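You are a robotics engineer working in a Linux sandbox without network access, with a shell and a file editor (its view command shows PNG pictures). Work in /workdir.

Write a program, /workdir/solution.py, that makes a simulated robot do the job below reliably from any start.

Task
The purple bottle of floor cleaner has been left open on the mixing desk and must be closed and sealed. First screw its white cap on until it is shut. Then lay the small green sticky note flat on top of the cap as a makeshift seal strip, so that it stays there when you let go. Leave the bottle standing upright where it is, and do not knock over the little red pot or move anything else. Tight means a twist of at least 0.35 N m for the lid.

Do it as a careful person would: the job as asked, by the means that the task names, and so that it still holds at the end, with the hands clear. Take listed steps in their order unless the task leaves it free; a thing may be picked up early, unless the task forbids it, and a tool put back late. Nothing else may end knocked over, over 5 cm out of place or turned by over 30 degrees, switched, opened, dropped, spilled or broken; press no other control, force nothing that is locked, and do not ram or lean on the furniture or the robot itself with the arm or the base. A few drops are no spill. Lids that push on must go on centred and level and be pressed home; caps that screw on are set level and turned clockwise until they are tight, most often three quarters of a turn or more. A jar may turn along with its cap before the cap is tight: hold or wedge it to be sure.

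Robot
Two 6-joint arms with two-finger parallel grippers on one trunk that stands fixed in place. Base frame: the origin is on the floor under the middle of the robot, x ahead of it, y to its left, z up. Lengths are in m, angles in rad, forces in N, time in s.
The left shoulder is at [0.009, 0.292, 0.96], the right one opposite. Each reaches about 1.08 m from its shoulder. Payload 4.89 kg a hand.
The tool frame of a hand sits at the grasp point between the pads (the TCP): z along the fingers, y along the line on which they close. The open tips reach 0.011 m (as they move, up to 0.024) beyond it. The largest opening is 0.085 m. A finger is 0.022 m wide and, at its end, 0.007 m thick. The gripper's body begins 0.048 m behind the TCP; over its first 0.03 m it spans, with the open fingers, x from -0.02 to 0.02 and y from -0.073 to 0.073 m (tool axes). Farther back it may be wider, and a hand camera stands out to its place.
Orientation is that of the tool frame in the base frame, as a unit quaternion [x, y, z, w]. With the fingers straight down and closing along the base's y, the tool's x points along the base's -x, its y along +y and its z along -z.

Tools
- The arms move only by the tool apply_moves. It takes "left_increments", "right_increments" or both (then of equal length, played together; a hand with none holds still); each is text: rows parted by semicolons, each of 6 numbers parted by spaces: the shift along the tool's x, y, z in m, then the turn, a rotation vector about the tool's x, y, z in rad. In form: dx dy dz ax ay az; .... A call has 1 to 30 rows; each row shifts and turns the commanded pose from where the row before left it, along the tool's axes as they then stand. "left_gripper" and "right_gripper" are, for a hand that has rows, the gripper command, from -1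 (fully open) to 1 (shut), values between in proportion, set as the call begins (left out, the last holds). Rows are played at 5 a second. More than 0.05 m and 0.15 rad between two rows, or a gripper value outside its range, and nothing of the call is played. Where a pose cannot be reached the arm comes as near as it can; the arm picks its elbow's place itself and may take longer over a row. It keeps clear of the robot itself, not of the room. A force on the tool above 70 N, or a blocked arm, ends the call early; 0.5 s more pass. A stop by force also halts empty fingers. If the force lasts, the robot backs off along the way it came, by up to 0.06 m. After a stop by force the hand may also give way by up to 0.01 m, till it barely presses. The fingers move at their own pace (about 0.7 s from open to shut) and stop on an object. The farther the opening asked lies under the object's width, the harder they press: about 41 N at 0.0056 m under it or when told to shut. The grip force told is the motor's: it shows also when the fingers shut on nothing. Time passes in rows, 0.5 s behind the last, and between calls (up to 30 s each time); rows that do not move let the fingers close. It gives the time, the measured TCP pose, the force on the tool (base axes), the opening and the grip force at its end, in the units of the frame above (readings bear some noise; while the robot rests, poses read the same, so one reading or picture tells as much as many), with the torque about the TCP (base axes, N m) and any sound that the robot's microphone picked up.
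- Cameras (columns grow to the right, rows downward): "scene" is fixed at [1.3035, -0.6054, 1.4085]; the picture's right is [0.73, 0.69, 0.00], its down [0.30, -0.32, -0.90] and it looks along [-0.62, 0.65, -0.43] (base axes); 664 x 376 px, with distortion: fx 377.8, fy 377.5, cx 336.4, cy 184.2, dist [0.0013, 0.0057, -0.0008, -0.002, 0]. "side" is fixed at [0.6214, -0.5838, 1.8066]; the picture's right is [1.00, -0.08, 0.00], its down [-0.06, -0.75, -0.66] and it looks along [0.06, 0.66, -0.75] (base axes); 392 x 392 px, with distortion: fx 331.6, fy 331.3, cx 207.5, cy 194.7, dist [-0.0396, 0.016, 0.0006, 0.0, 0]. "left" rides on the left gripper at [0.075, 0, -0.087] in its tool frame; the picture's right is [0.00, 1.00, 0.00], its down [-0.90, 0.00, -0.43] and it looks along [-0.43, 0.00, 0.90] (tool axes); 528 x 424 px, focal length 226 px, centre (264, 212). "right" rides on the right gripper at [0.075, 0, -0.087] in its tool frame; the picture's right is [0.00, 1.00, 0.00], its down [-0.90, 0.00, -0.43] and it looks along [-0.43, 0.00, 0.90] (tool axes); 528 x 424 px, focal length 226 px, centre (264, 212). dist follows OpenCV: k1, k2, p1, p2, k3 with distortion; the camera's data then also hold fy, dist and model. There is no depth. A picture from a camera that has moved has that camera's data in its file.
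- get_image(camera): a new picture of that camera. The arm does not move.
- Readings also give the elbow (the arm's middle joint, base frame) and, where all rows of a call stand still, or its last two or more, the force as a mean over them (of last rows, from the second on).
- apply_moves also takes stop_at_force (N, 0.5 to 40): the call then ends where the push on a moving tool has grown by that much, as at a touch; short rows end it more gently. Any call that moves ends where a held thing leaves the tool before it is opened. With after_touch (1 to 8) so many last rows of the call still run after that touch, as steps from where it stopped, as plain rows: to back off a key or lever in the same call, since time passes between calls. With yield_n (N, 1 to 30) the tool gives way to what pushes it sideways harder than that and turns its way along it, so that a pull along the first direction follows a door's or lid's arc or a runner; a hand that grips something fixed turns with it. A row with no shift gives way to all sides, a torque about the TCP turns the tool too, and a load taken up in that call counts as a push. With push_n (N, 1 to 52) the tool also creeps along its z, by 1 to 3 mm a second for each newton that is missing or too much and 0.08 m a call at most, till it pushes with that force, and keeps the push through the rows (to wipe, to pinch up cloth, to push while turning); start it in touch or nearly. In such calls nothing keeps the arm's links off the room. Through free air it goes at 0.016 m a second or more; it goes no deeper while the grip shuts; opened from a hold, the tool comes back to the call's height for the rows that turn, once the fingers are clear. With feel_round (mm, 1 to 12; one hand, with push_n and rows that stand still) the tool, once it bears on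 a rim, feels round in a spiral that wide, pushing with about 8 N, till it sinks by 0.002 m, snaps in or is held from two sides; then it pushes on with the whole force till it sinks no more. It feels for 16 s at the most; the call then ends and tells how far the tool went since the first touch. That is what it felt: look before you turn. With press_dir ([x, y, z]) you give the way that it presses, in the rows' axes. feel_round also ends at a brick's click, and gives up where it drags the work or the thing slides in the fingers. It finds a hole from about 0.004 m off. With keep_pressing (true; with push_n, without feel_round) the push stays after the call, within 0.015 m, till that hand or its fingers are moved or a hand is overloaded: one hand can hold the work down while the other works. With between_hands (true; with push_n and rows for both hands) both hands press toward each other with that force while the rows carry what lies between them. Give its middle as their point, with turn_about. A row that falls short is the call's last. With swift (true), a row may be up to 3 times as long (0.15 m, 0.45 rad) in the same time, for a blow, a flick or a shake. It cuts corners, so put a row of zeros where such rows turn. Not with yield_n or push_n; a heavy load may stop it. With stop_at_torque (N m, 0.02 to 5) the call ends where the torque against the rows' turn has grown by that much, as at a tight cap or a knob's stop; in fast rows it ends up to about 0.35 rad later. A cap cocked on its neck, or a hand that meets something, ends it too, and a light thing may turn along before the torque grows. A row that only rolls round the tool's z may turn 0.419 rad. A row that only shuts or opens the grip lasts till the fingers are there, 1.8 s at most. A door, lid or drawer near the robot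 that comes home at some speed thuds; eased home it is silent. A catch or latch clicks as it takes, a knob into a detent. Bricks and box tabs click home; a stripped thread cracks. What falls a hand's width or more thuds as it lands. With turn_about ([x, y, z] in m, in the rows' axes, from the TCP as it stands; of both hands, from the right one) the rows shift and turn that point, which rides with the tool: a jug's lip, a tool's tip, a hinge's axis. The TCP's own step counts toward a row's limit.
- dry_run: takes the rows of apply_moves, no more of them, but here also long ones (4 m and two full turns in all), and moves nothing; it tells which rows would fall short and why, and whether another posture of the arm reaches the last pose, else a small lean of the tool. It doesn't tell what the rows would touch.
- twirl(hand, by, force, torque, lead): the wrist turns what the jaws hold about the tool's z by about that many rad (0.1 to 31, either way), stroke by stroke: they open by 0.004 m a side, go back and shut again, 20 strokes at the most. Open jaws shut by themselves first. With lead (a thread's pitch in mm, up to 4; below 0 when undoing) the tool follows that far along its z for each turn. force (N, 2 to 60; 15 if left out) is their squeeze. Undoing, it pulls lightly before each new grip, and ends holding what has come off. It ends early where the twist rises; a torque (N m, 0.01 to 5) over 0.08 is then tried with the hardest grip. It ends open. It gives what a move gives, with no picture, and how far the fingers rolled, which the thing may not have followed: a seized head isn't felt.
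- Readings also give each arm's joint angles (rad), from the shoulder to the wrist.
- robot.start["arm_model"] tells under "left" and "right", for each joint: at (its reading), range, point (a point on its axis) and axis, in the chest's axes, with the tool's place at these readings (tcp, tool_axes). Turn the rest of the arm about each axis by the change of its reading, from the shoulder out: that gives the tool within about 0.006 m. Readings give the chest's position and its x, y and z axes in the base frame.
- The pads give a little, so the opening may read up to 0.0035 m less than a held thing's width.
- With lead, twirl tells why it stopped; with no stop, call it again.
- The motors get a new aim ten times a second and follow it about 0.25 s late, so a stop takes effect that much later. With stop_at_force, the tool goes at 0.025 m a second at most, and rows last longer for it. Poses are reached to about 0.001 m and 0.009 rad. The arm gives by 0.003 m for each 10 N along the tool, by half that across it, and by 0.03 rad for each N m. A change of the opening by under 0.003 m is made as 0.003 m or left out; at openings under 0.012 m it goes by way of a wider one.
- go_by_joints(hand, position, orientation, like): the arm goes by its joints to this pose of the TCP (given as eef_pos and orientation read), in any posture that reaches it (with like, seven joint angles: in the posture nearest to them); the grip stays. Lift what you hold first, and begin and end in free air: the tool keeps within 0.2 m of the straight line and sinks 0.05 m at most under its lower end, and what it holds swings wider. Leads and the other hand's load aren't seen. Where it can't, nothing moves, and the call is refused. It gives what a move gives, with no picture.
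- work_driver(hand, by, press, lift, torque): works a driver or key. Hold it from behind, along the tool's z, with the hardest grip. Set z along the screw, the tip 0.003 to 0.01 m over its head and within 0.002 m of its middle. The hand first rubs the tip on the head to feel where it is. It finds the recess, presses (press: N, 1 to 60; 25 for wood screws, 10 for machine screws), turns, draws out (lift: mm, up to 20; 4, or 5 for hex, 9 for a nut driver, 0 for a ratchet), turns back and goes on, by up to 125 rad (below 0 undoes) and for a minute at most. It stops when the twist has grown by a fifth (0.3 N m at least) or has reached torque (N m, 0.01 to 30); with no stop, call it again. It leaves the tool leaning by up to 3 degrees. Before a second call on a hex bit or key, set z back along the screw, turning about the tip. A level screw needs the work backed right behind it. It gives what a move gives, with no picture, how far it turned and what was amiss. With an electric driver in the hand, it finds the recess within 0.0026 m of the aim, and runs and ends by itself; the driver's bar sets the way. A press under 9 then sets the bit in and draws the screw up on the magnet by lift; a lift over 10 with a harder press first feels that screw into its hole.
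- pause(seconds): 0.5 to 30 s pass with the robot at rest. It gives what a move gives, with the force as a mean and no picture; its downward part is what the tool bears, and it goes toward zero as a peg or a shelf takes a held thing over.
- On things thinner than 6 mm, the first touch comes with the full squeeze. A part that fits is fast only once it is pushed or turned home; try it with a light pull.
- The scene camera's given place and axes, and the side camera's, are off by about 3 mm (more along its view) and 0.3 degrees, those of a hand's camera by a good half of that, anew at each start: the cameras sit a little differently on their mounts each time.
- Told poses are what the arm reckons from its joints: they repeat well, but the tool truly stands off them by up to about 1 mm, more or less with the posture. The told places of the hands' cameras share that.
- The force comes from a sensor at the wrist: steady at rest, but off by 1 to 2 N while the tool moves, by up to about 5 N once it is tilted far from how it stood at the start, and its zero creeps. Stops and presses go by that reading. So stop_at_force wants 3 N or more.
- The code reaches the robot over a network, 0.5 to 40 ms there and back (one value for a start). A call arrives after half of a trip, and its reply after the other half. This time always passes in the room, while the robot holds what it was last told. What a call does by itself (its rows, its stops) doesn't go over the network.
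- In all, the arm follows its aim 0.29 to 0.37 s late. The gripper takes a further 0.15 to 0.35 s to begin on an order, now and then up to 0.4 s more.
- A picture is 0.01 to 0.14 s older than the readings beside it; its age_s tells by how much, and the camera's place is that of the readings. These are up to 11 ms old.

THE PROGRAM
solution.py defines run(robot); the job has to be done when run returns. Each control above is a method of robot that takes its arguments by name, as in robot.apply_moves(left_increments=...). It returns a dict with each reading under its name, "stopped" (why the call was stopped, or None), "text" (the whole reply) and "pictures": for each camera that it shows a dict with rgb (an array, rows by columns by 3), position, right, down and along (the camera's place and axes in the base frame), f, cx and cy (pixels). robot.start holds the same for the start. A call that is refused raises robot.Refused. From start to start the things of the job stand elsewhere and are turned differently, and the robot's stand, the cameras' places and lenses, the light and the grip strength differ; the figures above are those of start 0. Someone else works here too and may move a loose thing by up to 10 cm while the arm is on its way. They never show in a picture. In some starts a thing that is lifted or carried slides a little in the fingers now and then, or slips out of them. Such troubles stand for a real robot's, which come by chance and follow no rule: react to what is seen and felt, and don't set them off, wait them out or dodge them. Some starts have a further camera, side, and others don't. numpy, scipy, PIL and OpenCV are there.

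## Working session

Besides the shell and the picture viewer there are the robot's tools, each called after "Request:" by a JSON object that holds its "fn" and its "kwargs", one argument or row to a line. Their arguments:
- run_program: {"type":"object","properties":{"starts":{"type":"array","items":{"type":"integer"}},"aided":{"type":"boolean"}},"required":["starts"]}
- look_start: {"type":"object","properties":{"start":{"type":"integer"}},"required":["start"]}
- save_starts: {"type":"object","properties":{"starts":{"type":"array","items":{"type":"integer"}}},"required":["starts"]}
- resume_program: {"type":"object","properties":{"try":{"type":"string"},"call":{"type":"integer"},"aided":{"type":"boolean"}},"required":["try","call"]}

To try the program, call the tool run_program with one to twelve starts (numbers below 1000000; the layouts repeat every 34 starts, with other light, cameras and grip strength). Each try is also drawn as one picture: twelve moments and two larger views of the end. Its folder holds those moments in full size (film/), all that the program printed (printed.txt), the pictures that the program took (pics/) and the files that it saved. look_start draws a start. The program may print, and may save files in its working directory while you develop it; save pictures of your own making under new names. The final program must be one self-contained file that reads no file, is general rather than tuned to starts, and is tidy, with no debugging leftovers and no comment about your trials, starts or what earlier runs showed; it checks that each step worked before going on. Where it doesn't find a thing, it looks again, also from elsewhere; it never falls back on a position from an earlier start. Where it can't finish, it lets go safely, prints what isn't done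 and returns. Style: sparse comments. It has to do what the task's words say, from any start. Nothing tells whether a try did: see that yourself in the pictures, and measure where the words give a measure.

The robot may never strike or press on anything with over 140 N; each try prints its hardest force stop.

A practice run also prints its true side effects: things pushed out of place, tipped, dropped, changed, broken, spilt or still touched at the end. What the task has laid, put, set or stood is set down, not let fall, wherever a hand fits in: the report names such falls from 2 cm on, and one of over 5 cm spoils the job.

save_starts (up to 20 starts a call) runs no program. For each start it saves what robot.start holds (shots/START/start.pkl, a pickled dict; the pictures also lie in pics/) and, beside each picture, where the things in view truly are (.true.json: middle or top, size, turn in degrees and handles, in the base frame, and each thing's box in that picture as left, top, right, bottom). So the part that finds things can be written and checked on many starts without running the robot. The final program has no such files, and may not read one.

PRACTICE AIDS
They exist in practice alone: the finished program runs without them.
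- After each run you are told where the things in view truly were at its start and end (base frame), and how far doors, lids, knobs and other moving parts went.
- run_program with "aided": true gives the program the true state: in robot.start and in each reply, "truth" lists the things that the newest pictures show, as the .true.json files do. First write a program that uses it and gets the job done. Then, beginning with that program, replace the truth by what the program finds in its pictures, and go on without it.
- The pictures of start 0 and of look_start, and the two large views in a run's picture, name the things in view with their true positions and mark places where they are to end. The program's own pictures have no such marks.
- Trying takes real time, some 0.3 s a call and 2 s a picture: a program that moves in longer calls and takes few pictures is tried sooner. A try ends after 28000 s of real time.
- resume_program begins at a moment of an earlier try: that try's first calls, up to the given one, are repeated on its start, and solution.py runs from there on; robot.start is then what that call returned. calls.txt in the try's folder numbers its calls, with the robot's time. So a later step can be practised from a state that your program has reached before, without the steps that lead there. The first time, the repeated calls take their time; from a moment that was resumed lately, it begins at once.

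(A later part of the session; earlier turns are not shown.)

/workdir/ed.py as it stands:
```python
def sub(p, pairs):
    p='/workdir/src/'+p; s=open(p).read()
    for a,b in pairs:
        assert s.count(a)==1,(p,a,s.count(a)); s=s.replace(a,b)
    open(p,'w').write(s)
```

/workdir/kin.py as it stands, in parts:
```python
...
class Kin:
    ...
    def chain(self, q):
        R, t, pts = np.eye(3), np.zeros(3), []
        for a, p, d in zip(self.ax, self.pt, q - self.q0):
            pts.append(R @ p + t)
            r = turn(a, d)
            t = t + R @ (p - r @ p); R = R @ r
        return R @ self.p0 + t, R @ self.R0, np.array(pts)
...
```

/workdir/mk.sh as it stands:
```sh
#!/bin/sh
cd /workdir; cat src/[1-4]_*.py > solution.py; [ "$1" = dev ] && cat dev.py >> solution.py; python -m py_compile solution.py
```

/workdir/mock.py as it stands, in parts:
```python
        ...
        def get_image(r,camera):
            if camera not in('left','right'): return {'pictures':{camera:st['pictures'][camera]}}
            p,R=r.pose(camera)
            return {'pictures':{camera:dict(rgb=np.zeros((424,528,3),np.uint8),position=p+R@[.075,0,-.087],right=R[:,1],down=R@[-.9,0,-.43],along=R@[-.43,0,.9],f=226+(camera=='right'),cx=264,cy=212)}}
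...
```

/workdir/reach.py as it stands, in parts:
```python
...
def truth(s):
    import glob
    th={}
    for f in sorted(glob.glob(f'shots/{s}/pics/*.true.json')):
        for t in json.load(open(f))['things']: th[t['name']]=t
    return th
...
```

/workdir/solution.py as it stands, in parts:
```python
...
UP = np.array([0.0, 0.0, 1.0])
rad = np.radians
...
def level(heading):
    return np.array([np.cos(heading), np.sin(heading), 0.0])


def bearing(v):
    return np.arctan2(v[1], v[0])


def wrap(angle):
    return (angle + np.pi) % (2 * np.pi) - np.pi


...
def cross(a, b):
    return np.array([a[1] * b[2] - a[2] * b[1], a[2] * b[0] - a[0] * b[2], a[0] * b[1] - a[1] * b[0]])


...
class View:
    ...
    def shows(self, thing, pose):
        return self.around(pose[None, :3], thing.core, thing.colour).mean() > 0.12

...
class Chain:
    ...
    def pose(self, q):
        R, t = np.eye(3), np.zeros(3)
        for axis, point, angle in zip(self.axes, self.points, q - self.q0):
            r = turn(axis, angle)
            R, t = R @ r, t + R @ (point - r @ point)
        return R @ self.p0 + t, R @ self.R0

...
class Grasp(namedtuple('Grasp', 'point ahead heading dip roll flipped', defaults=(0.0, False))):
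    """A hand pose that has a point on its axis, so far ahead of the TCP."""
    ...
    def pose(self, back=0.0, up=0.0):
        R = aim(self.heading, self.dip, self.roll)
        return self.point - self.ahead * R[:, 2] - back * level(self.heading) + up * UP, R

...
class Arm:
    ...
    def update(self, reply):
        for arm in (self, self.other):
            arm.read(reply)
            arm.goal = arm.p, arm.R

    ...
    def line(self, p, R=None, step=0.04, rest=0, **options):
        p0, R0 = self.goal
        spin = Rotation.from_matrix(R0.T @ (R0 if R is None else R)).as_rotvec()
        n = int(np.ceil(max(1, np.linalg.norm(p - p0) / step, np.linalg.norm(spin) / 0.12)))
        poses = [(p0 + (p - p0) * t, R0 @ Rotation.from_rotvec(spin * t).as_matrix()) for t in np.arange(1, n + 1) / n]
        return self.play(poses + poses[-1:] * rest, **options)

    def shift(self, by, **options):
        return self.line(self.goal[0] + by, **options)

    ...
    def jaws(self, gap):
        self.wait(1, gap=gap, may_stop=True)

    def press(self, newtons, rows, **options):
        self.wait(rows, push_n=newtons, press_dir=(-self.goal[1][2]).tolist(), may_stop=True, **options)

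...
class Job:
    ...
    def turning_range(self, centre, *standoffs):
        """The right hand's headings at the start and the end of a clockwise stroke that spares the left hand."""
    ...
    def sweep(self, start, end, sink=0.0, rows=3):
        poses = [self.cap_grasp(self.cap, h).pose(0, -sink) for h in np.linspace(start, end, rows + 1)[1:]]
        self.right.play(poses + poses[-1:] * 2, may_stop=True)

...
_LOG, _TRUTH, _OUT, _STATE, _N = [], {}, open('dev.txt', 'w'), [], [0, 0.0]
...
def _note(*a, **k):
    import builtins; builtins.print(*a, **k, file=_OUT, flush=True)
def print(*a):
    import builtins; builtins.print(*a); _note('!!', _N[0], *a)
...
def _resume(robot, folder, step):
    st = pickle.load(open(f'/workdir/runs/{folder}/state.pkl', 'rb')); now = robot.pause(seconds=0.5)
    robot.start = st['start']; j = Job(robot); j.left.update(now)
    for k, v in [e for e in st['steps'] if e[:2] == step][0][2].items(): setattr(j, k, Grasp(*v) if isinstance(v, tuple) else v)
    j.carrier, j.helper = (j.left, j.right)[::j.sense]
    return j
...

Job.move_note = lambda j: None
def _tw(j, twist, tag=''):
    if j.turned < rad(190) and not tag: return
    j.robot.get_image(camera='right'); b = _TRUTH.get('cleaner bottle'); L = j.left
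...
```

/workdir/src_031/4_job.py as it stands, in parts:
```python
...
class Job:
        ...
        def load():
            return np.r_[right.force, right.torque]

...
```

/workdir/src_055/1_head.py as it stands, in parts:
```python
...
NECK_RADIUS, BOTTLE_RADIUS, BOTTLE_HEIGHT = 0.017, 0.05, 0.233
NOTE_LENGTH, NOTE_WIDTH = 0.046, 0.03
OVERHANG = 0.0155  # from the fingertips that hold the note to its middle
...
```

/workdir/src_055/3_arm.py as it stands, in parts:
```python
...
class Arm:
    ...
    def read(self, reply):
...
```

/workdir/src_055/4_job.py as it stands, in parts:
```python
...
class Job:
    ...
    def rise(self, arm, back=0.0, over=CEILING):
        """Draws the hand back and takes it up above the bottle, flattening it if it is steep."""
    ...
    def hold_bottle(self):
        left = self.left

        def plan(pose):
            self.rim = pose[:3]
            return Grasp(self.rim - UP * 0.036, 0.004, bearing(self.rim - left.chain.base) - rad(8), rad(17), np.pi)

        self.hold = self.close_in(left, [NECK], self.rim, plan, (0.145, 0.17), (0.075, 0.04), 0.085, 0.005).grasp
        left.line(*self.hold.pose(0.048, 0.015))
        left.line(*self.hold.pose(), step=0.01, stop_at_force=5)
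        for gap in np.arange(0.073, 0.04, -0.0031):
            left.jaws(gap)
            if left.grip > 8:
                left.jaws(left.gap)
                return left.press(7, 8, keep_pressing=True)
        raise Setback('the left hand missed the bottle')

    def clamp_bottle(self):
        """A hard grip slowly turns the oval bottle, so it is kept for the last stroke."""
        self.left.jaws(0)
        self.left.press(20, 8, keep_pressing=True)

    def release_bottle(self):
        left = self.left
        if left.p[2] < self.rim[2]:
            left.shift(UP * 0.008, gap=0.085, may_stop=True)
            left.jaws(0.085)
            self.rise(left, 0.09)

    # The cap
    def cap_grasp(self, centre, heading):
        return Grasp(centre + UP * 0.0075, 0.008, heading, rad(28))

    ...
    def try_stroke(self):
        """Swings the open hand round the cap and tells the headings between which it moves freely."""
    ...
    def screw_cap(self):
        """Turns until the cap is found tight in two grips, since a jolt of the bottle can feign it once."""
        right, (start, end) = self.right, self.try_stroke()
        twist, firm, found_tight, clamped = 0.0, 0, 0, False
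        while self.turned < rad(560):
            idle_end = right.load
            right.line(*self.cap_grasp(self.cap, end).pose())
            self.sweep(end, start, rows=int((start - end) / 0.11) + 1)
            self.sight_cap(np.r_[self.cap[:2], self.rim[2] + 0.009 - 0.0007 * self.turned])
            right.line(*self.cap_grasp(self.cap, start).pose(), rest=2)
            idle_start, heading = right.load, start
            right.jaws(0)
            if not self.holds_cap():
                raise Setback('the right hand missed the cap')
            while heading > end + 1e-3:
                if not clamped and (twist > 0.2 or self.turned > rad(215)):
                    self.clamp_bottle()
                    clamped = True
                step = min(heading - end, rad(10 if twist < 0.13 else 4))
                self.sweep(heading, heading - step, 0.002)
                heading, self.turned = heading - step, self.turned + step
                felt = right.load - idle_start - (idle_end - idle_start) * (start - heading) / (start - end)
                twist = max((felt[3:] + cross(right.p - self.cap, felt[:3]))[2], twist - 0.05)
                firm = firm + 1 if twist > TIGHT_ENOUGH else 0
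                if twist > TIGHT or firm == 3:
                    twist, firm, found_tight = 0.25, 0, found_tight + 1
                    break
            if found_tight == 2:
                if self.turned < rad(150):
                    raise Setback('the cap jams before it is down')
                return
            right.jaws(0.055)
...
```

```bash
cd /workdir; cat src/2_vision.py; cat mock.py
```

```text
# Vision

def white(r, g, b):
    return np.minimum(np.minimum(r, g), b) / 255


def purple(r, g, b):
    return np.clip((np.minimum(r, b) - g - 2) / 45, 0, 1)


def green(r, g, b):
    return np.clip((g - np.maximum(r, b) - 4) / 16, 0, 1)


def paper(r, g, b):
    """Pale green, which strong light bleaches to white."""
    return np.clip((g - 60) / 160, 0, 1) * (0.8 + 0.3 * green(r, g, b))


# colour tells the thing from others, tone from its background; hull: the corners of its shape;
# core: points inside it; halo: a radius that is outside it; yaws: the turns to try; cut: where its outline begins.
Thing = namedtuple('Thing', 'name colour tone hull core halo yaws cut', defaults=([0.0], (-1, -1, -1)))
CAP = Thing('cap', white, white, rings((CAP_RADIUS, -0.0115), (0.0193, 0.0105), (0.0183, 0.012)),
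            rings((0.014, -0.006), (0.014, 0.009), n=6), 0.031)
LYING_CAP = CAP._replace(hull=CAP.hull[:, ::-1] + UP * (CAP_RADIUS - CAP_HEIGHT / 2), yaws=rad(np.arange(0, 180, 15)))
NECK = Thing('bottle', purple, purple, rings((NECK_RADIUS, -0.012), (NECK_RADIUS, 0.0)),
             rings((0.012, -0.004), (0.014, -0.025), (0.016, -0.06), n=6), 0.026, cut=(-1, -1, -0.0119))
NOTE = Thing('note', green, paper, grid((0, 0, 0), (1, 1, 0), 1) * [NOTE_LENGTH / 2, NOTE_WIDTH / 2, 0],
             rings((0.004, 0.0), (0.008, 0.0), (0.012, 0.0), n=6), 0.034, rad(np.arange(0, 180, 10)))


class View:
    def __init__(self, picture):
        self.rgb = np.asarray(picture['rgb'], np.float32)
        self.at = np.array(picture['position'])
        self.axes = np.array([picture[k] for k in ('right', 'down', 'along')])
        self.f = np.array([picture['f'], picture.get('fy', picture['f'])])
        self.centre = np.array([picture['cx'], picture['cy']]) - 0.5
        self.dist = picture.get('dist')
        self.maps = {}

    def depth(self, points):
        return np.maximum((points - self.at) @ self.axes[2], 1e-3)

    def project(self, points):
        xy = np.clip((points - self.at) @ self.axes[:2].T / self.depth(points)[..., None], -1.6, 1.6)
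        if self.dist is not None:
            k1, k2, p1, p2, k3 = self.dist
            x, y = xy[..., 0], xy[..., 1]
            r2 = x * x + y * y
            bulge = np.maximum(1 + r2 * (k1 + r2 * (k2 + r2 * k3)), 0.7)
            xy = np.stack([x * bulge + 2 * p1 * x * y + p2 * (r2 + 2 * x * x),
                           y * bulge + 2 * p2 * x * y + p1 * (r2 + 2 * y * y)], -1)
        return xy * self.f + self.centre

    def sample(self, pixels, colour=None):
        if colour and colour not in self.maps:
            self.maps[colour] = colour(*cv2.split(self.rgb))
        image = self.maps[colour] if colour else self.rgb
        parts = [cv2.remap(image, pixels[i:i + 30000].astype(np.float32), None, cv2.INTER_LINEAR)
                 for i in range(0, len(pixels), 30000)]
        return np.concatenate(parts)

    def around(self, places, offsets, colour):
        return self.sample(self.project(places[:, None] + offsets), colour)

    def shows(self, thing, pose):
        return self.around(pose[None, :3], thing.core, thing.colour).mean() > 0.12

    def contrast(self, thing, places):
        """How well the thing would stand out from its surroundings at each place."""
        inside = self.around(places, thing.core, thing.colour)
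        halo = rings((thing.halo, 0), n=16)[:, :2] * self.f / self.depth(places)[:, None, None]
        outside = self.sample(self.project(places)[:, None] + halo, thing.colour)
        return np.maximum(inside.mean(1) - outside.mean(1) - 0.5 * (inside.std(1) + outside.std(1)), 0)

    def hollow(self, centre, normal):
        """Whether this end of the cap shows a bright ring round a darker, unevenly lit inside."""
        side = cross(normal, unit(self.at - centre))
        around = rings((1, 0), n=24)[:, :2] @ [unit(side), unit(cross(normal, side))]
        radii = np.array([0.005, 0.01, 0.0145, 0.017, 0.018, 0.019])
        shade = self.sample(self.project(centre + radii[:, None, None] * around), white)
        return np.mean(shade[2] < 0.9 * shade[3:].max(0)) > 0.35 and shade[:2].std() > 0.05 * shade[:2].mean()

    def outline(self, thing, pose, n=80):
        """Points of the thing that lie on its outline, and the outward normals in the picture."""
        pixels = self.project(posed(thing.hull, pose))
        order = cv2.convexHull(pixels.astype(np.float32), returnPoints=False).ravel()
        order = np.r_[order, order[0]]
        sides = np.diff(pixels[order], axis=0)
        lengths = np.linalg.norm(sides, axis=1)
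        run = np.r_[0, np.cumsum(lengths)]
        at = (np.arange(n) + 0.5) / n * run[-1]
        points = np.column_stack([np.interp(at, run, c) for c in thing.hull[order].T])
        side = np.searchsorted(run, at) - 1
        normals = sides[side, ::-1] * [1, -1] / lengths[side, None]
        kept = np.all(points > thing.cut, axis=1)
        points, normals = points[kept], normals[kept]
        if thing is NECK and self.at[2] > pose[2] + 0.02:
            near = bearing(self.at - pose[:3]) + np.linspace(-1.1, 1.1, n // 4)
            arc = NECK_RADIUS * np.array([level(a) for a in near])
            along = np.gradient(self.project(posed(arc, pose)), axis=0)
            points = np.vstack([points, arc])
            normals = np.vstack([normals, [unit([v[1], -v[0]]) for v in along]])
        return points, normals

    def edge(self, thing, pixels, normals):
        """At each pixel: the colour change, its strength as the thing's edge, and the rise in tone."""
        def at(shift, colour=None):
            return self.sample(pixels + normals * shift, colour)

        inner, outer = at(-1.2), at(1.2)
        change = np.linalg.norm(inner - outer, axis=2)
        behind = (at(-2, thing.tone) + at(-4.5, thing.tone)) / 2 - at(2.5, thing.tone)
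        return change, change / (np.linalg.norm(inner + outer, axis=2) + 120) * np.clip(behind / 0.2, 0, 1), behind

    def support(self, thing, pose, shifts):
        """How well the outline lies on edges, for each shift of the pose."""
        points, normals = self.outline(thing, pose, 48)
        _, strength, rise = self.edge(thing, self.project(posed(points, pose) + shifts[:, None]), normals)
        return (np.tanh(strength / 0.15) * (0.5 + 0.5 * np.clip(rise / 0.6, 0, 1))).mean(1)

    def snap(self, thing, pixels, normals, reach):
        """Offset and strength of the best edge along each normal."""
        offsets = np.arange(-reach, reach + 0.1, 0.25)
        change, strength, _ = self.edge(thing, pixels[:, None] + normals[:, None] * offsets[:, None], normals[:, None])
        best = np.argmax(strength * (1 - 0.6 * (offsets / reach) ** 2), axis=1)
        weights = (np.abs(offsets - offsets[best, None]) < 1.6) * change ** 4 + 1e-9
        return (weights * offsets).sum(1) / weights.sum(1), strength[np.arange(len(best)), best]


def posed(points, pose):
    return points @ turn(UP, pose[3]).T + pose[:3]


def search(views, thing, places, seen_by):
    """The place where the thing stands out best, and its contrast in each view."""
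    places = places[sum(view.around(places, thing.core[6], thing.colour)[:, 0] > 0.3 for view in views) >= seen_by]
    if not len(places):
        return None, np.zeros(len(views))
    contrasts = np.array([view.contrast(thing, places) for view in views])
    scores = np.sqrt(contrasts).sum(0) * (1 + (np.sum(contrasts > 0.2, axis=0) >= 2))
    best = np.argmax(scores)
    peak = (scores >= 0.97 * scores[best]) & (np.linalg.norm(places - places[best], axis=1) < 0.02)
    return places[peak].mean(0).astype(float), contrasts[:, best]


def spot(views, shapes, places):
    """The thing's rough place if two views agree on it and one shows its outline, else None."""
    best, best_share = None, 0.85
    for _ in range(10):
        place, contrasts = search(views, shapes[0], places, 2)
        showing = [view for view, contrast in zip(views, contrasts) if contrast > 0.2]
        if len(showing) < 2:
            break
        for view in showing:
            share = 1 if shapes[0] is NECK else recognise([view], shapes, place, 0.01, 0.003)[2]
            if share > 0.95:
                return place
            if share > best_share:
                best, best_share = place, share
        places = places[np.linalg.norm((places - place)[:, :2], axis=1) > 0.025]
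    return best


def layer(height, spread):
    return grid((0.75, 0, height), (0.5, 0.9, spread), 0.006)


def measure(views, thing, guess, span, height_sd):
    """Fits the outline near a guess; gives x, y, z, yaw and the share of the outline that lies on edges."""
    guess = np.r_[guess[:3], 0.0]
    shifts = grid(np.zeros(3), (span, span, 2 * height_sd), 0.002)
    for view in views:
        shifts = shifts[view.around(guess[:3] + shifts, thing.core[::2], thing.tone).mean(1) > 0.2]
        if not len(shifts):
            return guess, 0.0
    poses = [guess + [0, 0, 0, yaw] for yaw in thing.yaws]
    scores = np.array([np.mean([view.support(thing, pose, shifts) for view in views], axis=0) for pose in poses])
    scores -= 0.02 * ((shifts / [span / 2, span / 2, height_sd]) ** 2).sum(1)
    i, j = np.unravel_index(np.argmax(scores), scores.shape)
    pose = poses[i] + np.r_[shifts[j], 0]
    stiffness = np.diag(1 / np.array([0.02, 0.02, height_sd, 0.5]) ** 2)
    for reach in (4, 3, 3, 2.5, 2.5):
        lhs, rhs = stiffness.copy(), stiffness[2] * (guess[2] - pose[2])
        shares = []
        for view in views:
            points, normals = view.outline(thing, pose)
            pixels = view.project(posed(points, pose))
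            offsets, strength = view.snap(thing, pixels, normals, reach)
            slopes = np.column_stack([((view.project(posed(points, pose + d)) - pixels) * normals).sum(1) / 1e-4
                                      for d in np.eye(4) * 1e-4])
            clear = np.clip(strength / 0.12, 0, 1)
            weights = clear / (1 + (3 * offsets / reach) ** 2) / 8
            lhs += slopes.T @ (slopes * weights[:, None])
            rhs += slopes.T @ (offsets * weights)
            shares.append(np.mean(clear * (np.abs(offsets) < 1.2)) * view.shows(thing, pose))
        pose += np.linalg.solve(lhs, rhs)
    return pose, min(shares)


def recognise(views, shapes, guess, span, height_sd):
    """The shape that fits best, the first one if in doubt, with its pose and share."""
    fits = [(shape, *measure(views, shape, guess, span, height_sd)) for shape in shapes]
    return max(fits, key=lambda fit: fit[2] + 0.04 * (fit[0] is shapes[0]))


"""kinematic mock: python mock.py layouts reps [move]"""
import pickle,sys,re,traceback,builtins
from reach import truth
from multiprocessing import Pool
SRC=''.join(open(f'src/{f}').read() for f in ['1_head.py','2_vision.py','3_arm.py','4_job.py'])
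import os; ARMS=float(os.environ.get('ARMS',0.2))
def one(arg):
    s,seed,move=arg
    import numpy as np
    AP=[]; out=[]; G={'_TRUTH':{'lid':{'centre':np.zeros(3),'tilt':0}},'_note':lambda *a,**k:(AP.append((round(a[1]),round(a[2]),round(a[3]*1000))) if 'apart' in a[0] else None),'_true':lambda t:None,'print':lambda *a:out.append(' '.join(map(str,a)))}
    exec(SRC,G); H={}
    exec(SRC.replace('spare=0.001','spare=0.0002').replace('< 0.12 + 15','< 0.03 + 15'),H)
    globals().update({k:G[k] for k in 'UP rad level bearing Rotation CAP LYING_CAP NECK NOTE Grasp'.split()})
    rng=np.random.default_rng(seed*100+s); st=pickle.load(open(f'shots/{s}/start.pkl','rb')); T=truth(s)
    W={'bottle':np.array(T['cleaner bottle']['centre'])+UP*.109,'cap':np.array(T['lid']['centre']),'note':np.array(T['sticky note']['centre'])}
    yaw=rad(T['sticky note']['yaw']); S={'held':None,'turned':0,'note':None,'lying':False,'upside':False}
    if move:
        for k in move.split(','):
            if k=='upside': S['upside']=True; continue
            for _ in range(100):
                p=W[k]+level(rng.uniform(0,7))*rng.uniform(0.03,0.1)
                if all(np.linalg.norm((p-W[o])[:2])>0.085 for o in W if o!=k) and np.hypot(p[0],p[1])<1.06: W[k]=p; break
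    pot=W['note'].copy()
    class Rob:
        class Refused(Exception): pass
        start=st
        def __init__(r):
            r.ch={a:H['Chain'](st,a) for a in('left','right')}; r.r=dict(st); r.n=0; r.minc={}
        def pose(r,a): return np.array(r.r[a+'_eef_pos']),Rotation.from_quat(r.r[a+'_orientation']).as_matrix()
        def set(r,a,p,R,q):
            r.r[a+'_eef_pos']=p; r.r[a+'_orientation']=Rotation.from_matrix(R).as_quat(); r.r[a+'_joint angles']=np.insert(q,2,0)
            if a=='right' and S['held'] is not None and not S.get('on'): W['cap']=p+R@S['held']
            if a=='right' and S.get('tip') and (p+.024*R[:,2])[2]<0.874 and R[2,2]<-0.52: S['lying']=False; S['tip']=0; S['ang']=np.degrees(np.arccos(abs(R[:,2]@level(S['lyaw']))))
            if a==S.get('ca') and S['note'] is not None: W['note']=p+R@S['note']
            def skel(a):
                c=r.ch[a]; R,t=np.eye(3),np.zeros(3); P=[]
                for i,(axis,point,angle) in enumerate(zip(c.axes,c.points,np.delete(r.r[a+'_joint angles'],2)-c.q0)):
                    if i==2: P.append(R@(c.points[1]+c.upper)+t)
                    if i==3: P.append(R@(c.points[2]+c.fore)+t)
                    if i: P.append(R@point+t)
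                    m=G['turn'](axis,angle); R,t=R@m,t+R@(point-m@point)
                P=np.array(P[:-1]+[R@(c.p0-c.tool*c.R0[:,2])+t]); u=np.linspace(0,1,12)[:,None]
                return np.vstack([P[i]+u*(P[i+1]-P[i]) for i in range(len(P)-1)])
            D=np.linalg.norm(skel('left')[:,None]-skel('right')[None],axis=2); ij=np.unravel_index(D.argmin(),D.shape)
            if os.environ.get('TL'):
                nm='/'.join([f.name for f in traceback.extract_stack() if f.filename=='<string>' and f.name not in('run','retry','attempt','play','move_note')]); TL=S.setdefault('TL',{}); TL[nm]=min(TL.get(nm,(9,)),(round(D.min(),3),int(ij[0]//12),int(ij[1]//12),[round(np.degrees(bearing(r.pose(x)[1][:,2]))) for x in('left','right')]))
            if D.min()-ARMS<r.minc.get('arms',(1,))[0]: r.minc['arms']=(D.min()-ARMS,[int(ij[0]//12),int(ij[1]//12)]+[f.name for f in traceback.extract_stack() if f.filename=='<string>'][-4:-1])
            c=p+Grasp.HAND[:,:3]@R.T; b=W['bottle']
            for name,d in (('bottle',np.maximum(np.linalg.norm((c-b)[:,:2],axis=1)-np.interp(b[2]-c[:,2],[0.02,0.06],[0.017,0.045]),c[:,2]-b[2]-0.02)-Grasp.HAND[:,3]),
                           ('desk',c[6:,2]-Grasp.HAND[6:,3]-0.826),('pot',np.maximum(np.linalg.norm((c-pot)[:,:2],axis=1)-0.014,c[:,2]-0.894)-Grasp.HAND[:,3])):
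                if name!='desk' and np.linalg.norm((p-(b if name=='bottle' else pot))[:2])<0.06: d=d[6:]
                key=a[0]+name
                if d.min()<r.minc.get(key,(1,))[0]: r.minc[key]=(d.min(),[f.name for f in traceback.extract_stack() if f.filename=='<string>'][-4:-1])
        def go_by_joints(r,hand,position,orientation,like):
            R=Rotation.from_quat(orientation).as_matrix(); r.set(hand,np.array(position),R,np.delete(like,2)); return dict(r.r)
        def apply_moves(r,**k):
            S.update(pin=[round(np.degrees(x)) for x in(bearing(r.pose('right')[1][:,2]),np.arcsin(-r.pose('right')[1][2,2]),bearing(r.pose('left')[1][:,2]),np.arcsin(-r.pose('left')[1][2,2]))]) if k.get('push_n')==7 else 0; r.n+=1; a='left' if 'left_increments' in k else 'right'; p,R=r.pose(a); q=np.delete(r.r[a+'_joint angles'],2); ch=r.ch[a]; extra={}
            if a+'_gripper' in k:
                gap=0.0425*(1-k[a+'_gripper']); tip=p+0.01*R[:,2]; w=0
                if a=='left' and np.linalg.norm(p-W['bottle']+UP*.036)<0.03: w=0.064
                if a=='right' and abs(R[2,1])<0.5 and np.linalg.norm(tip-W['cap']-UP*.005)<0.015:
                    w=0.039
                    if gap<w: S['held']=R.T@(W['cap']-p); S['R']=R
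                if a=='right' and gap>0.04 and S['held'] is not None:
                    S['held']=None
                    if np.linalg.norm(W['cap']-W['bottle'])<0.02: S['on']=True; W['cap']=W['bottle']+UP*(0.009-0.0005*S['turned'])
                    else:
                        W['cap'][2]=0.853
                        if S['upside'] and np.abs(R[2,0]-S['R'][2,0])>0.5: S['upside']=False; S['lying']=True; S['lyaw']=bearing(R[:,2])
                if a=='right' and gap<0.01 and S['lying']: S['tip']=1
                if abs(R[2,1])<0.5 and np.linalg.norm(tip-pot+UP*.036)<0.025: w=0.0275
                if abs(R[2,1])>0.5 and gap<0.003 and np.linalg.norm(tip-W['note'])<0.04: S['ca']=a; w=0.0004; S['note']=R.T@(W['note']-p)
                if a==S.get('ca') and gap>0.005 and S['note'] is not None:
                    S['note']=None
                    if np.linalg.norm(W['note']-W['cap'])<0.04: W['note'][2]=W['cap'][2]+0.012
                r.r[a+'_finger_gap']=max(gap,w); r.r[a+'_gripper_force']=30*(gap<w)
            for row in k[a+'_increments'].split(';'):
                v=np.array(row.split(),float)
                if np.linalg.norm(v[:3])>0.0501 or np.linalg.norm(v[3:])>0.1501: raise r.Refused('row too long')
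                R0=R; p=p+R@v[:3]; R=R@Rotation.from_rotvec(v[3:]).as_matrix()
                q1=ch.solve(p,R,q[4]*ch.q0[4]<0)
                if q1 is None or np.abs(q1-q).max()>1.0:
                    extra[a+' hand out of reach']=1; out.append(f'OOR {a} q{q.round(2)} {None if q1 is None else q1.round(2)} '+str([f.name for f in traceback.extract_stack() if f.filename=='<string>'][-5:-1])); break
                q=q1; r.set(a,p,R,q)
                if a=='right' and S['held'] is not None and S.get('on'): S['turned']-=G['wrap'](bearing(R[:,2])-bearing(R0[:,2]))
                if 'stop_at_force' in k and a=='right' and S['held'] is not None and not S.get('on') and np.linalg.norm((W['cap']-W['bottle'])[:2])<0.02 and W['cap'][2]<W['bottle'][2]+0.011: break
            r.r['right_ft_torque']=np.array([0,0,0.7*(S['turned']>rad(260) and S['held'] is not None)])
            return {**r.r,**extra,'stopped':None}
        def get_image(r,camera):
            if camera not in('left','right'): return {'pictures':{camera:st['pictures'][camera]}}
            p,R=r.pose(camera)
            return {'pictures':{camera:dict(rgb=np.zeros((424,528,3),np.uint8),position=p+R@[.075,0,-.087],right=R[:,1],down=R@[-.9,0,-.43],along=R@[-.43,0,.9],f=226+(camera=='right'),cx=264,cy=212)}}
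    bias=dict(zip((False,True),rng.uniform(-.005,.005,2)))
    def meas(views,thing,guess,span,sd):
        p=W[thing.name]; px=views[-1].project(p[None])[0]
        ok=np.linalg.norm((p-guess[:3])[:2],np.inf)<span+0.003 and 5<px[0]<523 and 5<px[1]<419
        if thing.name=='cap' and (thing is LYING_CAP)!=S['lying']: ok=False
        return (np.r_[p+bias[views[-1].f[0]==227]*(0.6+0.4*rng.random())*(level(bearing(views[-1].axes[2]))-0.4*UP)+rng.normal(0,1,3)*.0007,S.get('lyaw',0) if thing.name=='cap' else yaw+rng.normal(0,.02)],0.9) if ok else (np.r_[guess[:3],0],0.1)
    G['measure']=meas; G['spot']=lambda views,shapes,places:W[shapes[0].name]+rng.normal(0,1,3)*[.006,.006,.004]
    G['search']=lambda *a:(W['bottle'],None); G['View'].hollow=lambda v,c,n:S['upside'] or S['lying'] and rng.random()<.5
    G['View'].shows=lambda *a:True
    r=Rob(); SB=G['Setback']
    def init(e,m): Exception.__init__(e,m+' @'+'/'.join([f.name for f in traceback.extract_stack() if f.filename=='<string>'][-4:]))
    SB.__init__=init
    G['run'](r)
    for k,v in S.get('TL',{}).items():
        if v[0]<0.24: builtins.print(s,seed,k,*v)
    if AP and (min(AP)[0]<66 or abs(AP[0][1])>31 or AP[0][2]<5): out.append('apart %s'%AP)
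    if os.environ.get('PIN'): out.append('pin %s'%S.get('pin'))
    if S.get('ca')=='right': out.append('swapped')
    if S.get('ang',90)<60: out.append('tip angle %.0f'%S['ang'])
    bad=[o for o in dict.fromkeys(out) if 'is tight and' not in o]
    col={k:(round(v[0]*1000),v[1]) for k,v in r.minc.items() if v[0]<-0.004}
    return s,seed,r.n,any('is tight and' in o for o in out),bad,col,{k:(v[:2]*1000).round().tolist() for k,v in (('b',W['bottle']),('n',pot))}
if __name__=='__main__':
    L=range(34) if sys.argv[1]=='all' else map(int,sys.argv[1].split(',')); mv=sys.argv[3] if len(sys.argv)>3 else ''
    res=Pool().map(one,[(s,k,mv) for s in L for k in range(int(sys.argv[2]))],1)
    seen=set()
    for s,seed,n,ok,bad,col,pos in res:
        key=(s,ok,tuple(bad[:1]),tuple(col))
        if (bad or col) and key not in seen and len(seen)<40: seen.add(key); print(s,seed,'OK' if ok else 'FAIL',[b[:190] for b in bad[:2]],col or '',pos if mv else '')
    print(sum(r[3] for r in res),'of',len(res),'clean',sum(not(r[4] or r[5]) for r in res),'calls',max(r[2] for r in res))
```

```bash
cd /workdir; python - <<'E'
import json,glob
f=sorted(glob.glob('shots/27/pics/*scene*.true.json'))[0]
for t in json.load(open(f)) if isinstance(json.load(open(f)),list) else json.load(open(f)).values():
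    if isinstance(t,dict) and t.get('name') in('cleaner bottle','lid'): print(t)
E
cat > exp_hold.py <<'X'

def _run(robot):
    j = _resume(robot, FOLDER, STEP); _N[0] += STEP[1]
    L, A = j.left, j.right
    u = level(j.hold.heading); M = np.array([u, cross(UP, u), UP])
    def see():
        robot.get_image(camera='right'); b, c = _TRUTH['cleaner bottle'], _TRUTH['lid']
        return np.degrees(wrap(2 * (rad(b['yaw']) - j.hold.heading))) / 2, np.array(c['centre']), b['tilt'], np.array(b['centre']), c['yaw'] - b['yaw']
    def dy(a, b): return np.degrees(wrap(2 * rad(a - b))) / 2
    def head(): return j.hold.heading + wrap(bearing(A.goal[1][:, 2]) - j.hold.heading)
    def go(h):
        j.sweep(head(), h, rows=int(abs(head() - h) / 0.11) + 1)
    def free():
        L.shift(UP * 0.008, gap=0.085, may_stop=True); L.jaws(0.085)
    start, end = j.turning_range(j.cap, (0.08, 0.05))
    _note('range', np.degrees([start - j.hold.heading, end - j.hold.heading]))
    free(); A.jaws(0.055)
    def set_yaw(want):
        for _ in range(6):
            yaw, cap, *_r = see(); j.cap = cap; d = dy(want, yaw)
            if abs(d) < 5: return
            d = np.clip(rad(d), end - start + 0.05, start - end - 0.05)
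            h = start if d < 0 else start - d
            go(h); A.jaws(0); go(h + d); A.jaws(0.055)
    def test(want, ahead, below, mode):
        set_yaw(want); y0, c0, t0, b0, th0 = see(); j.cap = c0; j.rim = c0 - UP * 0.006
        hold = j.hold._replace(point=j.rim - UP * below, ahead=ahead)
        L.line(*hold.pose(), step=0.01, may_stop=True)
        for gap in np.arange(0.073, 0.03, -0.0031):
            L.jaws(gap)
            if L.grip > 8: break
        g0 = L.gap; L.jaws(L.gap); L.press(7, 8, keep_pressing=True)
        go(start); idle = A.load; A.jaws(0)
        g1 = L.gap
        if mode == 0: L.jaws(0); L.press(20, 8, keep_pressing=True)
        if mode == 1: L.jaws(L.gap - 0.006); L.press(20, 8, keep_pressing=True)
        if mode == 2: L.press(30, 12, keep_pressing=True)
        if mode == 3: L.press(25, 10, keep_pressing=True); L.jaws(L.gap - 0.006); L.press(35, 8, keep_pressing=True)
        g2 = L.gap; A.jaws(0.055); L.update(robot.pause(seconds=12)); y1, c1, t1, b1, _t = see(); g3 = L.gap; rel = M @ (c1 - L.p) * 1000
        j.cap = c1; go(start); idle = A.load; A.jaws(0); tw = []; h = start
        while h > start - rad(27) and L.gap > 0.03:
            j.sweep(h, h - rad(4), 0.002); h -= rad(4); felt = A.load - idle
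            tw.append((felt[3:] + cross(A.p - j.cap, felt[:3]))[2])
            if tw[-1] > 0.5: break
        g4, gr, fl = L.gap, L.grip, L.force[2]; A.jaws(0.055); y2, c2, t2, b2, th2 = see()
        _note(f'y{y0:.0f} a{ahead*1000:.0f} b{below*1000:.0f} m{mode}: gap {g0*1e3:.0f} {g1*1e3:.0f} {g2*1e3:.0f} {g3*1e3:.0f} {g4*1e3:.0f} g{gr:.0f} z{fl:.0f} rel{rel.round()} dyaw {dy(y1,y0):.0f} {dy(y2,y0):.0f} sh{(M@(b2-b0)*1e3)[:2].round()} t{t1},{t2} tw', ' '.join(f'{t:.2f}'[1:] for t in tw), f'thr {np.degrees(wrap(rad(th2-th0))):.0f}')
        free()
        return L.gap > 0.03 and t2 < 4
    for case in CASES:
        if not test(*case): _note('abort'); break
X
cat > exp.sh <<'X'
#!/bin/sh
cd /workdir; ./mk.sh dev; echo "FOLDER, STEP, CASES = $1" >> solution.py; cat exp_hold.py >> solution.py; python -m py_compile solution.py
X
chmod +x exp.sh; ./exp.sh "'059_start265', ('leave_cap', 172), [(y, a, 0.036, m) for y in (85, 60) for a in (0.004, -0.004) for m in (1, 2, 0)]"
```

```text
(no output)
```

Request:
{"fn": "resume_program", "kwargs": {
  "try": "059_start265",
  "call": 172,
  "aided": true
}}

```text
start 265: the program ran to its end; ended at 884 s after 370 calls; force stops 0; side effects: none; picture: runs/060_start265/film.png
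truly, at the start (base frame, m): cleaner bottle middle [0.472, -0.484, 0.968], turned -168.0 degrees; sticky note middle [0.55, -0.39, 0.894], turned -90.0 degrees; lid middle [0.53, -0.73, 0.853], turned -90.0 degrees; earplug pot middle [0.55, -0.39, 0.869], turned -90.0 degrees
truly, at the end (base frame, m): cleaner bottle middle [0.47, -0.498, 0.968], turned 140.0 degrees; sticky note middle [0.549, -0.39, 0.894], turned -90.0 degrees; lid middle [0.47, -0.498, 1.084], turned -6.0 degrees; earplug pot middle [0.549, -0.39, 0.869], turned -90.0 degrees; controller record button middle [0.771, -0.466, 0.956], slid to -0.0 (shut 0.0, open 0.003); controller play button middle [0.771, -0.438, 0.956], slid to -0.0 (shut 0.0, open 0.003); controller stop button middle [0.771, -0.41, 0.956], slid to -0.0 (shut 0.0, open 0.003); controller rewind button middle [0.771, -0.382, 0.956], slid to -0.0 (shut 0.0, open 0.003); master fader middle [0.778, -0.342, 0.964], slid to 0.0406 (shut 0.0, open 0.085); jog wheel middle [0.815, -0.435, 0.986], turned to 0.0 degrees (shut 0.0, open 270.0); reverb fader middle [0.763, -0.315, 0.955], slid to 0.0236 (shut 0.0, open 0.085); keypad lamp button middle [0.777, -0.588, 0.875], slid to -0.0 (shut 0.0, open 0.003); keypad cue button middle [0.772, -0.62, 0.875], slid to -0.0 (shut 0.0, open 0.003); keypad talk button middle [0.798, -0.592, 0.902], slid to -0.0 (shut 0.0, open 0.003); desk mat middle [0.581, -0.213, 0.842], turned -90.0 degrees; keypad slate button middle [0.766, -0.651, 0.875], slid to -0.0 (shut 0.0, open 0.003)
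truly, parts that move: reverb fader slides from 0 (shut) to 85 (open) mm: 25.5 at the start, 23.6 to 25.5 on the way, 23.6 at the end; backing fader slides from 0 (shut) to 85 (open) mm: 35.7 at the start, 34.3 to 35.7 on the way, 34.3 at the end; master fader slides from 0 (shut) to 85 (open) mm: 42.5 at the start, 40.6 to 42.5 on the way, 40.6 at the end; controller rewind button slides from 0 (shut) to 3 (open) mm: -0 at the start, -0 to -0 on the way, -0 at the end; controller stop button slides from 0 (shut) to 3 (open) mm: -0 at the start, -0 to -0 on the way, -0 at the end; controller play button slides from 0 (shut) to 3 (open) mm: -0 at the start, -0 to -0 on the way, -0 at the end; controller record button slides from 0 (shut) to 3 (open) mm: -0 at the start, -0 to -0 on the way, -0 at the end; vocal fader slides from 0 (shut) to 85 (open) mm: 42.5 at the start, 42.5 to 42.5 on the way, 42.5 at the end
```

```bash
cd /workdir; ls -l --time-style=full-iso runs/059_start265/calls.txt exp_hold.py runs/060_start265/calls.txt | cut -c30-; grep -v "held thing" runs/060_start265/dev.txt | cut -c1-190
```

```text
5 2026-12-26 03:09:10.596179900 +0000 exp_hold.py
5 1970-01-01 00:00:00.000000000 +0000 runs/059_start265/calls.txt
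5 1970-01-01 00:00:00.000000000 +0000 runs/060_start265/calls.txt
range [117.  89.]
y84 a4 b36 m1: gap 66 68 66 66 66 g17 z19 rel[ 4. -1. 35.] dyaw 1 0 sh[-2. -0.] t0,0 tw .46 .61 thr -5
y84 a4 b36 m2: gap 79 82 82 83 83 g18 z29 rel[ 6.  0. 50.] dyaw -1 -1 sh[0. 0.] t0,0 tw .66 thr -2
y83 a4 b36 m0: gap 85 86 84 84 84 g24 z20 rel[ 5. -1. 51.] dyaw -1 -2 sh[-0. -1.] t0,0 tw .64 thr 1
y82 a-4 b36 m1: gap 84 85 83 83 83 g18 z19 rel[-1. -0. 50.] dyaw -2 -2 sh[0. 0.] t0,0 tw .62 thr 0
y83 a-4 b36 m2: gap 71 74 75 75 75 g17 z29 rel[-4. -0. 45.] dyaw 1 0 sh[-0. -1.] t0,0 tw .65 thr -1
y83 a-4 b36 m0: gap 85 86 81 81 81 g26 z20 rel[-5. -2. 51.] dyaw 1 1 sh[-1. -1.] t0,0 tw .66 thr 0
y61 a4 b36 m1: gap 64 64 64 64 62 g16 z19 rel[ 7. -1. 36.] dyaw -7 -11 sh[ 3. -1.] t0,0 tw .40 .57 thr 0
y61 a4 b36 m2: gap 68 66 72 73 69 g16 z2 rel[ 9.  1. 53.] dyaw -14 -40 sh[4. 1.] t0,0 tw .40 0.67 0.06 .41 .11 .17 0.13 thr 0
y54 a4 b36 m0: gap 62 63 63 63 62 g29 z20 rel[ 8.  0. 44.] dyaw -14 -16 sh[ 3. -1.] t0,0 tw .23 .31 .47 .42 .58 thr -13
y59 a-4 b36 m1: gap 63 66 65 65 64 g15 z20 rel[-4. -1. 39.] dyaw -2 -3 sh[-1. -1.] t0,0 tw .52 thr -2
y56 a-4 b36 m2: gap 70 70 70 70 71 g16 z5 rel[ 2. -2. 55.] dyaw -19 -47 sh[ 6. -1.] t0,0 tw .45 .33 0.11 .39 .18 .02 .00 thr -1
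y45 a-4 b36 m0: gap 60 62 62 62 61 g27 z19 rel[-3. -1. 44.] dyaw -9 -10 sh[ 0. -2.] t0,0 tw .06 0.01 0.01 .01 .03 .05 0.05 thr -27
```

```bash
cd /workdir; cut -c1-100 runs/060_start265/dev.txt | head -50; sed -n 173,215p runs/060_start265/calls.txt | tr '\n' ';'; python - <<'E'
import pickle,re,numpy as np,sys
src=open('mock.py').read()
G={}
exec(''.join(open(f'src/{f}').read() for f in ['1_head.py','2_vision.py','3_arm.py','4_job.py']),G)
from reach import truth
print()
for s in range(34):
    st=pickle.load(open(f'shots/{s}/start.pkl','rb')); T=truth(s)
    class R: start=st; Refused=Exception
    j=G['Job'](R); j.rim=np.array(T['cleaner bottle']['centre'])+[0,0,.109]
    h=G['bearing'](j.rim-j.left.chain.base)-np.radians(8); j.hold=G['Grasp'](j.rim,0,h,0)
    r=np.degrees(j.turning_range(j.rim+[0,0,.009],(0.08,0.05))-h)
    print(s,f"y{np.degrees(G['wrap'](2*(np.radians(T['cleaner bottle']['yaw'])-h)))/2:.0f}",r.round(),end=' | ')
E
```

```text
range [117.  89.]
      stop 181 stopped in row 1 (left hand): the held thing left the tool; the commanded pose is now
      stop 182 stopped in row 1 (left hand): the held thing left the tool; the commanded pose is now
y84 a4 b36 m1: gap 66 68 66 66 66 g17 z19 rel[ 4. -1. 35.] dyaw 1 0 sh[-2. -0.] t0,0 tw .46 .61 thr 
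y84 a4 b36 m2: gap 79 82 82 83 83 g18 z29 rel[ 6.  0. 50.] dyaw -1 -1 sh[0. 0.] t0,0 tw .66 thr -2
y83 a4 b36 m0: gap 85 86 84 84 84 g24 z20 rel[ 5. -1. 51.] dyaw -1 -2 sh[-0. -1.] t0,0 tw .64 thr 1
y82 a-4 b36 m1: gap 84 85 83 83 83 g18 z19 rel[-1. -0. 50.] dyaw -2 -2 sh[0. 0.] t0,0 tw .62 thr 0
      stop 268 stopped in row 1 (left hand): the held thing left the tool; the commanded pose is now
y83 a-4 b36 m2: gap 71 74 75 75 75 g17 z29 rel[-4. -0. 45.] dyaw 1 0 sh[-0. -1.] t0,0 tw .65 thr -1
y83 a-4 b36 m0: gap 85 86 81 81 81 g26 z20 rel[-5. -2. 51.] dyaw 1 1 sh[-1. -1.] t0,0 tw .66 thr 0
      stop 315 stopped in row 1 (left hand): the held thing left the tool; the commanded pose is now
y61 a4 b36 m1: gap 64 64 64 64 62 g16 z19 rel[ 7. -1. 36.] dyaw -7 -11 sh[ 3. -1.] t0,0 tw .40 .57 t
      stop 345 stopped in row 4 (left hand): the held thing left the tool; the commanded pose is now
      stop 346 stopped in row 3 (left hand): the held thing left the tool; the commanded pose is now
      stop 361 stopped in row 5 (left hand): the held thing left the tool; the commanded pose is now
y61 a4 b36 m2: gap 68 66 72 73 69 g16 z2 rel[ 9.  1. 53.] dyaw -14 -40 sh[4. 1.] t0,0 tw .40 0.67 0.
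      stop 402 stopped in row 1 (left hand): the held thing left the tool; the commanded pose is now
      stop 408 stopped in row 1 (left hand): the held thing left the tool; the commanded pose is now
y54 a4 b36 m0: gap 62 63 63 63 62 g29 z20 rel[ 8.  0. 44.] dyaw -14 -16 sh[ 3. -1.] t0,0 tw .23 .31 
      stop 434 stopped in row 1 (left hand): the held thing left the tool; the commanded pose is now
      stop 437 stopped in row 1 (left hand): the held thing left the tool; the commanded pose is now
      stop 440 stopped in row 1 (left hand): the held thing left the tool; the commanded pose is now
y59 a-4 b36 m1: gap 63 66 65 65 64 g15 z20 rel[-4. -1. 39.] dyaw -2 -3 sh[-1. -1.] t0,0 tw .52 thr -
      stop 457 stopped in row 1 (left hand): the held thing left the tool; the commanded pose is now
      stop 472 stopped in row 5 (left hand): the held thing left the tool; the commanded pose is now
      stop 478 stopped in row 1 (left hand): the held thing left the tool; the commanded pose is now
y56 a-4 b36 m2: gap 70 70 70 70 71 g16 z5 rel[ 2. -2. 55.] dyaw -19 -47 sh[ 6. -1.] t0,0 tw .45 .33 
      stop 519 stopped in row 1 (left hand): the held thing left the tool; the commanded pose is now
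y45 a-4 b36 m0: gap 60 62 62 62 61 g27 z19 rel[-3. -1. 44.] dyaw -9 -10 sh[ 0. -2.] t0,0 tw .06 0.01
173 240.9 s pause;174 242.4 s apply_moves;175 243.2 s apply_moves;176 245.1 s apply_moves;177 245.1 s get_image;178 245.2 s get_image;179 246.2 s apply_moves;180 247.5 s apply_moves;181 249.1 s apply_moves;182 251.2 s apply_moves;183 252.8 s apply_moves;184 255.5 s apply_moves;185 258.4 s apply_moves;186 260.7 s apply_moves;187 262.6 s apply_moves;188 264.6 s apply_moves;189 266.8 s apply_moves;190 268.1 s apply_moves;191 280.6 s pause;192 280.6 s get_image;193 281.9 s apply_moves;194 284.0 s apply_moves;195 285.6 s apply_moves;196 287.3 s apply_moves;197 289.0 s apply_moves;198 289.0 s get_image;199 290.5 s apply_moves;200 291.3 s apply_moves;201 291.4 s get_image;202 291.4 s get_image;203 292.4 s apply_moves;204 293.8 s apply_moves;205 296.3 s apply_moves;206 299.2 s apply_moves;207 300.9 s apply_moves;208 303.0 s apply_moves;209 306.1 s apply_moves;210 308.2 s apply_moves;211 320.7 s pause;212 320.7 s get_image;213 322.0 s apply_moves;214 323.9 s apply_moves;215 325.5 s apply_moves;
0 y-59 [88. 65.] | 1 y-87 [117.  73.] | 2 y70 [77. 65.] | 3 y73 [117.  73.] | 4 y26 [117.  73.] | 5 y-78 [117.  73.] | 6 y-13 [117.  78.] | 7 y59 [105.  67.] | 8 y69 [117.  73.] | 9 y-74 [117.  73.] | 10 y-22 [117.  73.] | 11 y-32 [117.  76.] | 12 y-29 [117.  73.] | 13 y88 [117.  73.] | 14 y-28 [117.  73.] | 15 y74 [117.  73.] | 16 y50 [98. 65.] | 17 y-4 [117.  73.] | 18 y7 [117.  73.] | 19 y-83 [117.  73.] | 20 y-16 [117.  73.] | 21 y-54 [114.  70.] | 22 y15 [117.  73.] | 23 y-75 [117.  73.] | 24 y20 [117.  73.] | 25 y-52 [117.  73.] | 26 y88 [117.  73.] | 27 y86 [117.  88.] | 28 y-8 [117.  73.] | 29 y-52 [117.  73.] | 30 y63 [117.  73.] | 31 y61 [115.  71.] | 32 y33 [117.  73.] | 33 y86 [115.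  71.] | 
```

```bash
cd /workdir; python - <<'E'
from ed import sub
sub('4_job.py',[
("Grasp(self.rim - UP * 0.036, 0.004, bearing","Grasp(self.rim - UP * SHOULDER, -0.003, bearing"),
('''stop_at_force=5)
        for gap in np.arange(0.073, 0.04, -0.0031):
''','''stop_at_force=5)
        self.grip_bottle()

    def grip_bottle(self):
        left = self.left
        for gap in np.arange(0.073, 0.036, -0.0031):
'''),
('''    def clamp_bottle(self):
        """A hard grip slowly turns the oval bottle, so it is kept for the last stroke."""
        self.left.jaws(0)
        self.left.press(20, 8, keep_pressing=True)

    def release_bottle(self):
        left = self.left
        if left.p[2] < self.rim[2]:
            left.shift(UP * 0.008, gap=0.085, may_stop=True)
            left.jaws(0.085)
            self.rise(left, 0.09)
''','''    def loosen_grip(self):
        left = self.left
        left.shift(UP * 0.008, gap=0.085, may_stop=True)
        left.jaws(0.085)
        left.goal = left.p, left.R

    def regrip_bottle(self):
        """Centres the left hand on the bottle's axis, which the cap shows."""
        self.rim = np.r_[self.cap[:2], self.rim[2]]
        self.hold = self.hold._replace(point=self.rim - UP * SHOULDER)
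        self.loosen_grip()
        self.left.line(*self.hold.pose(), step=0.005, stop_at_force=5, may_stop=True)
        self.grip_bottle()

    def clamp_bottle(self):
        """Closes by a set amount only, as jaws that shut can squeeze the oval bottle out. Tells the slack opening."""
        left, gap = self.left, self.left.gap - 0.009
        left.jaws(gap)
        left.press(20, 8, keep_pressing=True)
        return gap + 0.002

    def release_bottle(self):
        if self.left.p[2] < self.rim[2]:
            self.loosen_grip()
            self.rise(self.left, 0.09)
'''),
('''        right, (start, end) = self.right, self.try_stroke()
        twist, firm, found_tight, clamped = 0.0, 0, 0, False
''','''        self.regrip_bottle()
        left, right, (start, end) = self.left, self.right, self.try_stroke()
        twist, firm, found_tight, slack = 0.0, 0, 0, 0.0
'''),
('''            right.line(*self.cap_grasp(self.cap, start).pose(), rest=2)
            idle_start''','''            if left.gap < slack:
                self.regrip_bottle()
                slack = 0.0
            right.line(*self.cap_grasp(self.cap, start).pose(), rest=2)
            idle_start'''),
('''                if not clamped and (twist > 0.2 or self.turned > rad(215)):
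                    self.clamp_bottle()
                    clamped = True
''','''                if not slack and (twist > 0.2 or self.turned > rad(215)):
                    slack = self.clamp_bottle()
'''),
('''                heading, self.turned = heading - step, self.turned + step
''','''                heading, self.turned = heading - step, self.turned + step
                if left.gap < slack:
                    break
'''),
])
sub('1_head.py',[("NOTE_LENGTH, NOTE_WIDTH =","SHOULDER = 0.036  # from the bottle's rim down to where it is held\nNOTE_LENGTH, NOTE_WIDTH =")])
E
cat > twistlog.py <<'X'
import re,sys
s=open('solution.py').read()
s,n=re.subn(r"(twist - 0\.05\))\n", r"\1; _tw(self, twist)\n", s)
assert n==1
if len(sys.argv)<2: s+='\nJob.move_note = lambda j: None\n'
s+='''
def _tw(j, twist):
    if j.turned > rad(200): _note(f"{np.degrees(j.turned):.0f}:{twist:.2f}/{j.left.gap*1000:.0f}", end=' ')
def _state(j, tag):
    b, lid, L = _TRUTH.get('cleaner bottle'), _TRUTH.get('lid'), j.left
    u = level(j.hold.heading); M = np.array([u, cross(UP, u), UP])
    _note(f"@{tag} t{_N[1]:.0f} {np.degrees(j.turned):.0f} gap{L.gap*1000:.0f} g{L.grip:.0f} z{L.force[2]:.0f}", (M @ (j.cap - L.p) * 1000).round(), b and f"y{np.degrees(wrap(2*(rad(b['yaw'])-j.hold.heading)))/2:.0f} t{b['tilt']} thr{(b['yaw']-lid['yaw'])%360:.0f}")
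def _after(name):
    f = getattr(Job, name)
    def g(j, *a):
        r = f(j, *a); _state(j, name[:6] + (str(np.degrees(np.array(r) - j.hold.heading).round()) if name == 'try_stroke' else '')); return r
    setattr(Job, name, g)
for _k in ('regrip_bottle', 'clamp_bottle', 'sight_cap', 'try_stroke', 'screw_cap'): _after(_k)
'''
open('solution.py','w').write(s)
X
./mk.sh; ARMS=0.17 timeout 500 python mock.py all 1 | tail -8; ./mk.sh dev; python twistlog.py
```

```text
6 0 OK ['swapped']  
34 of 34 clean 33 calls 254
```

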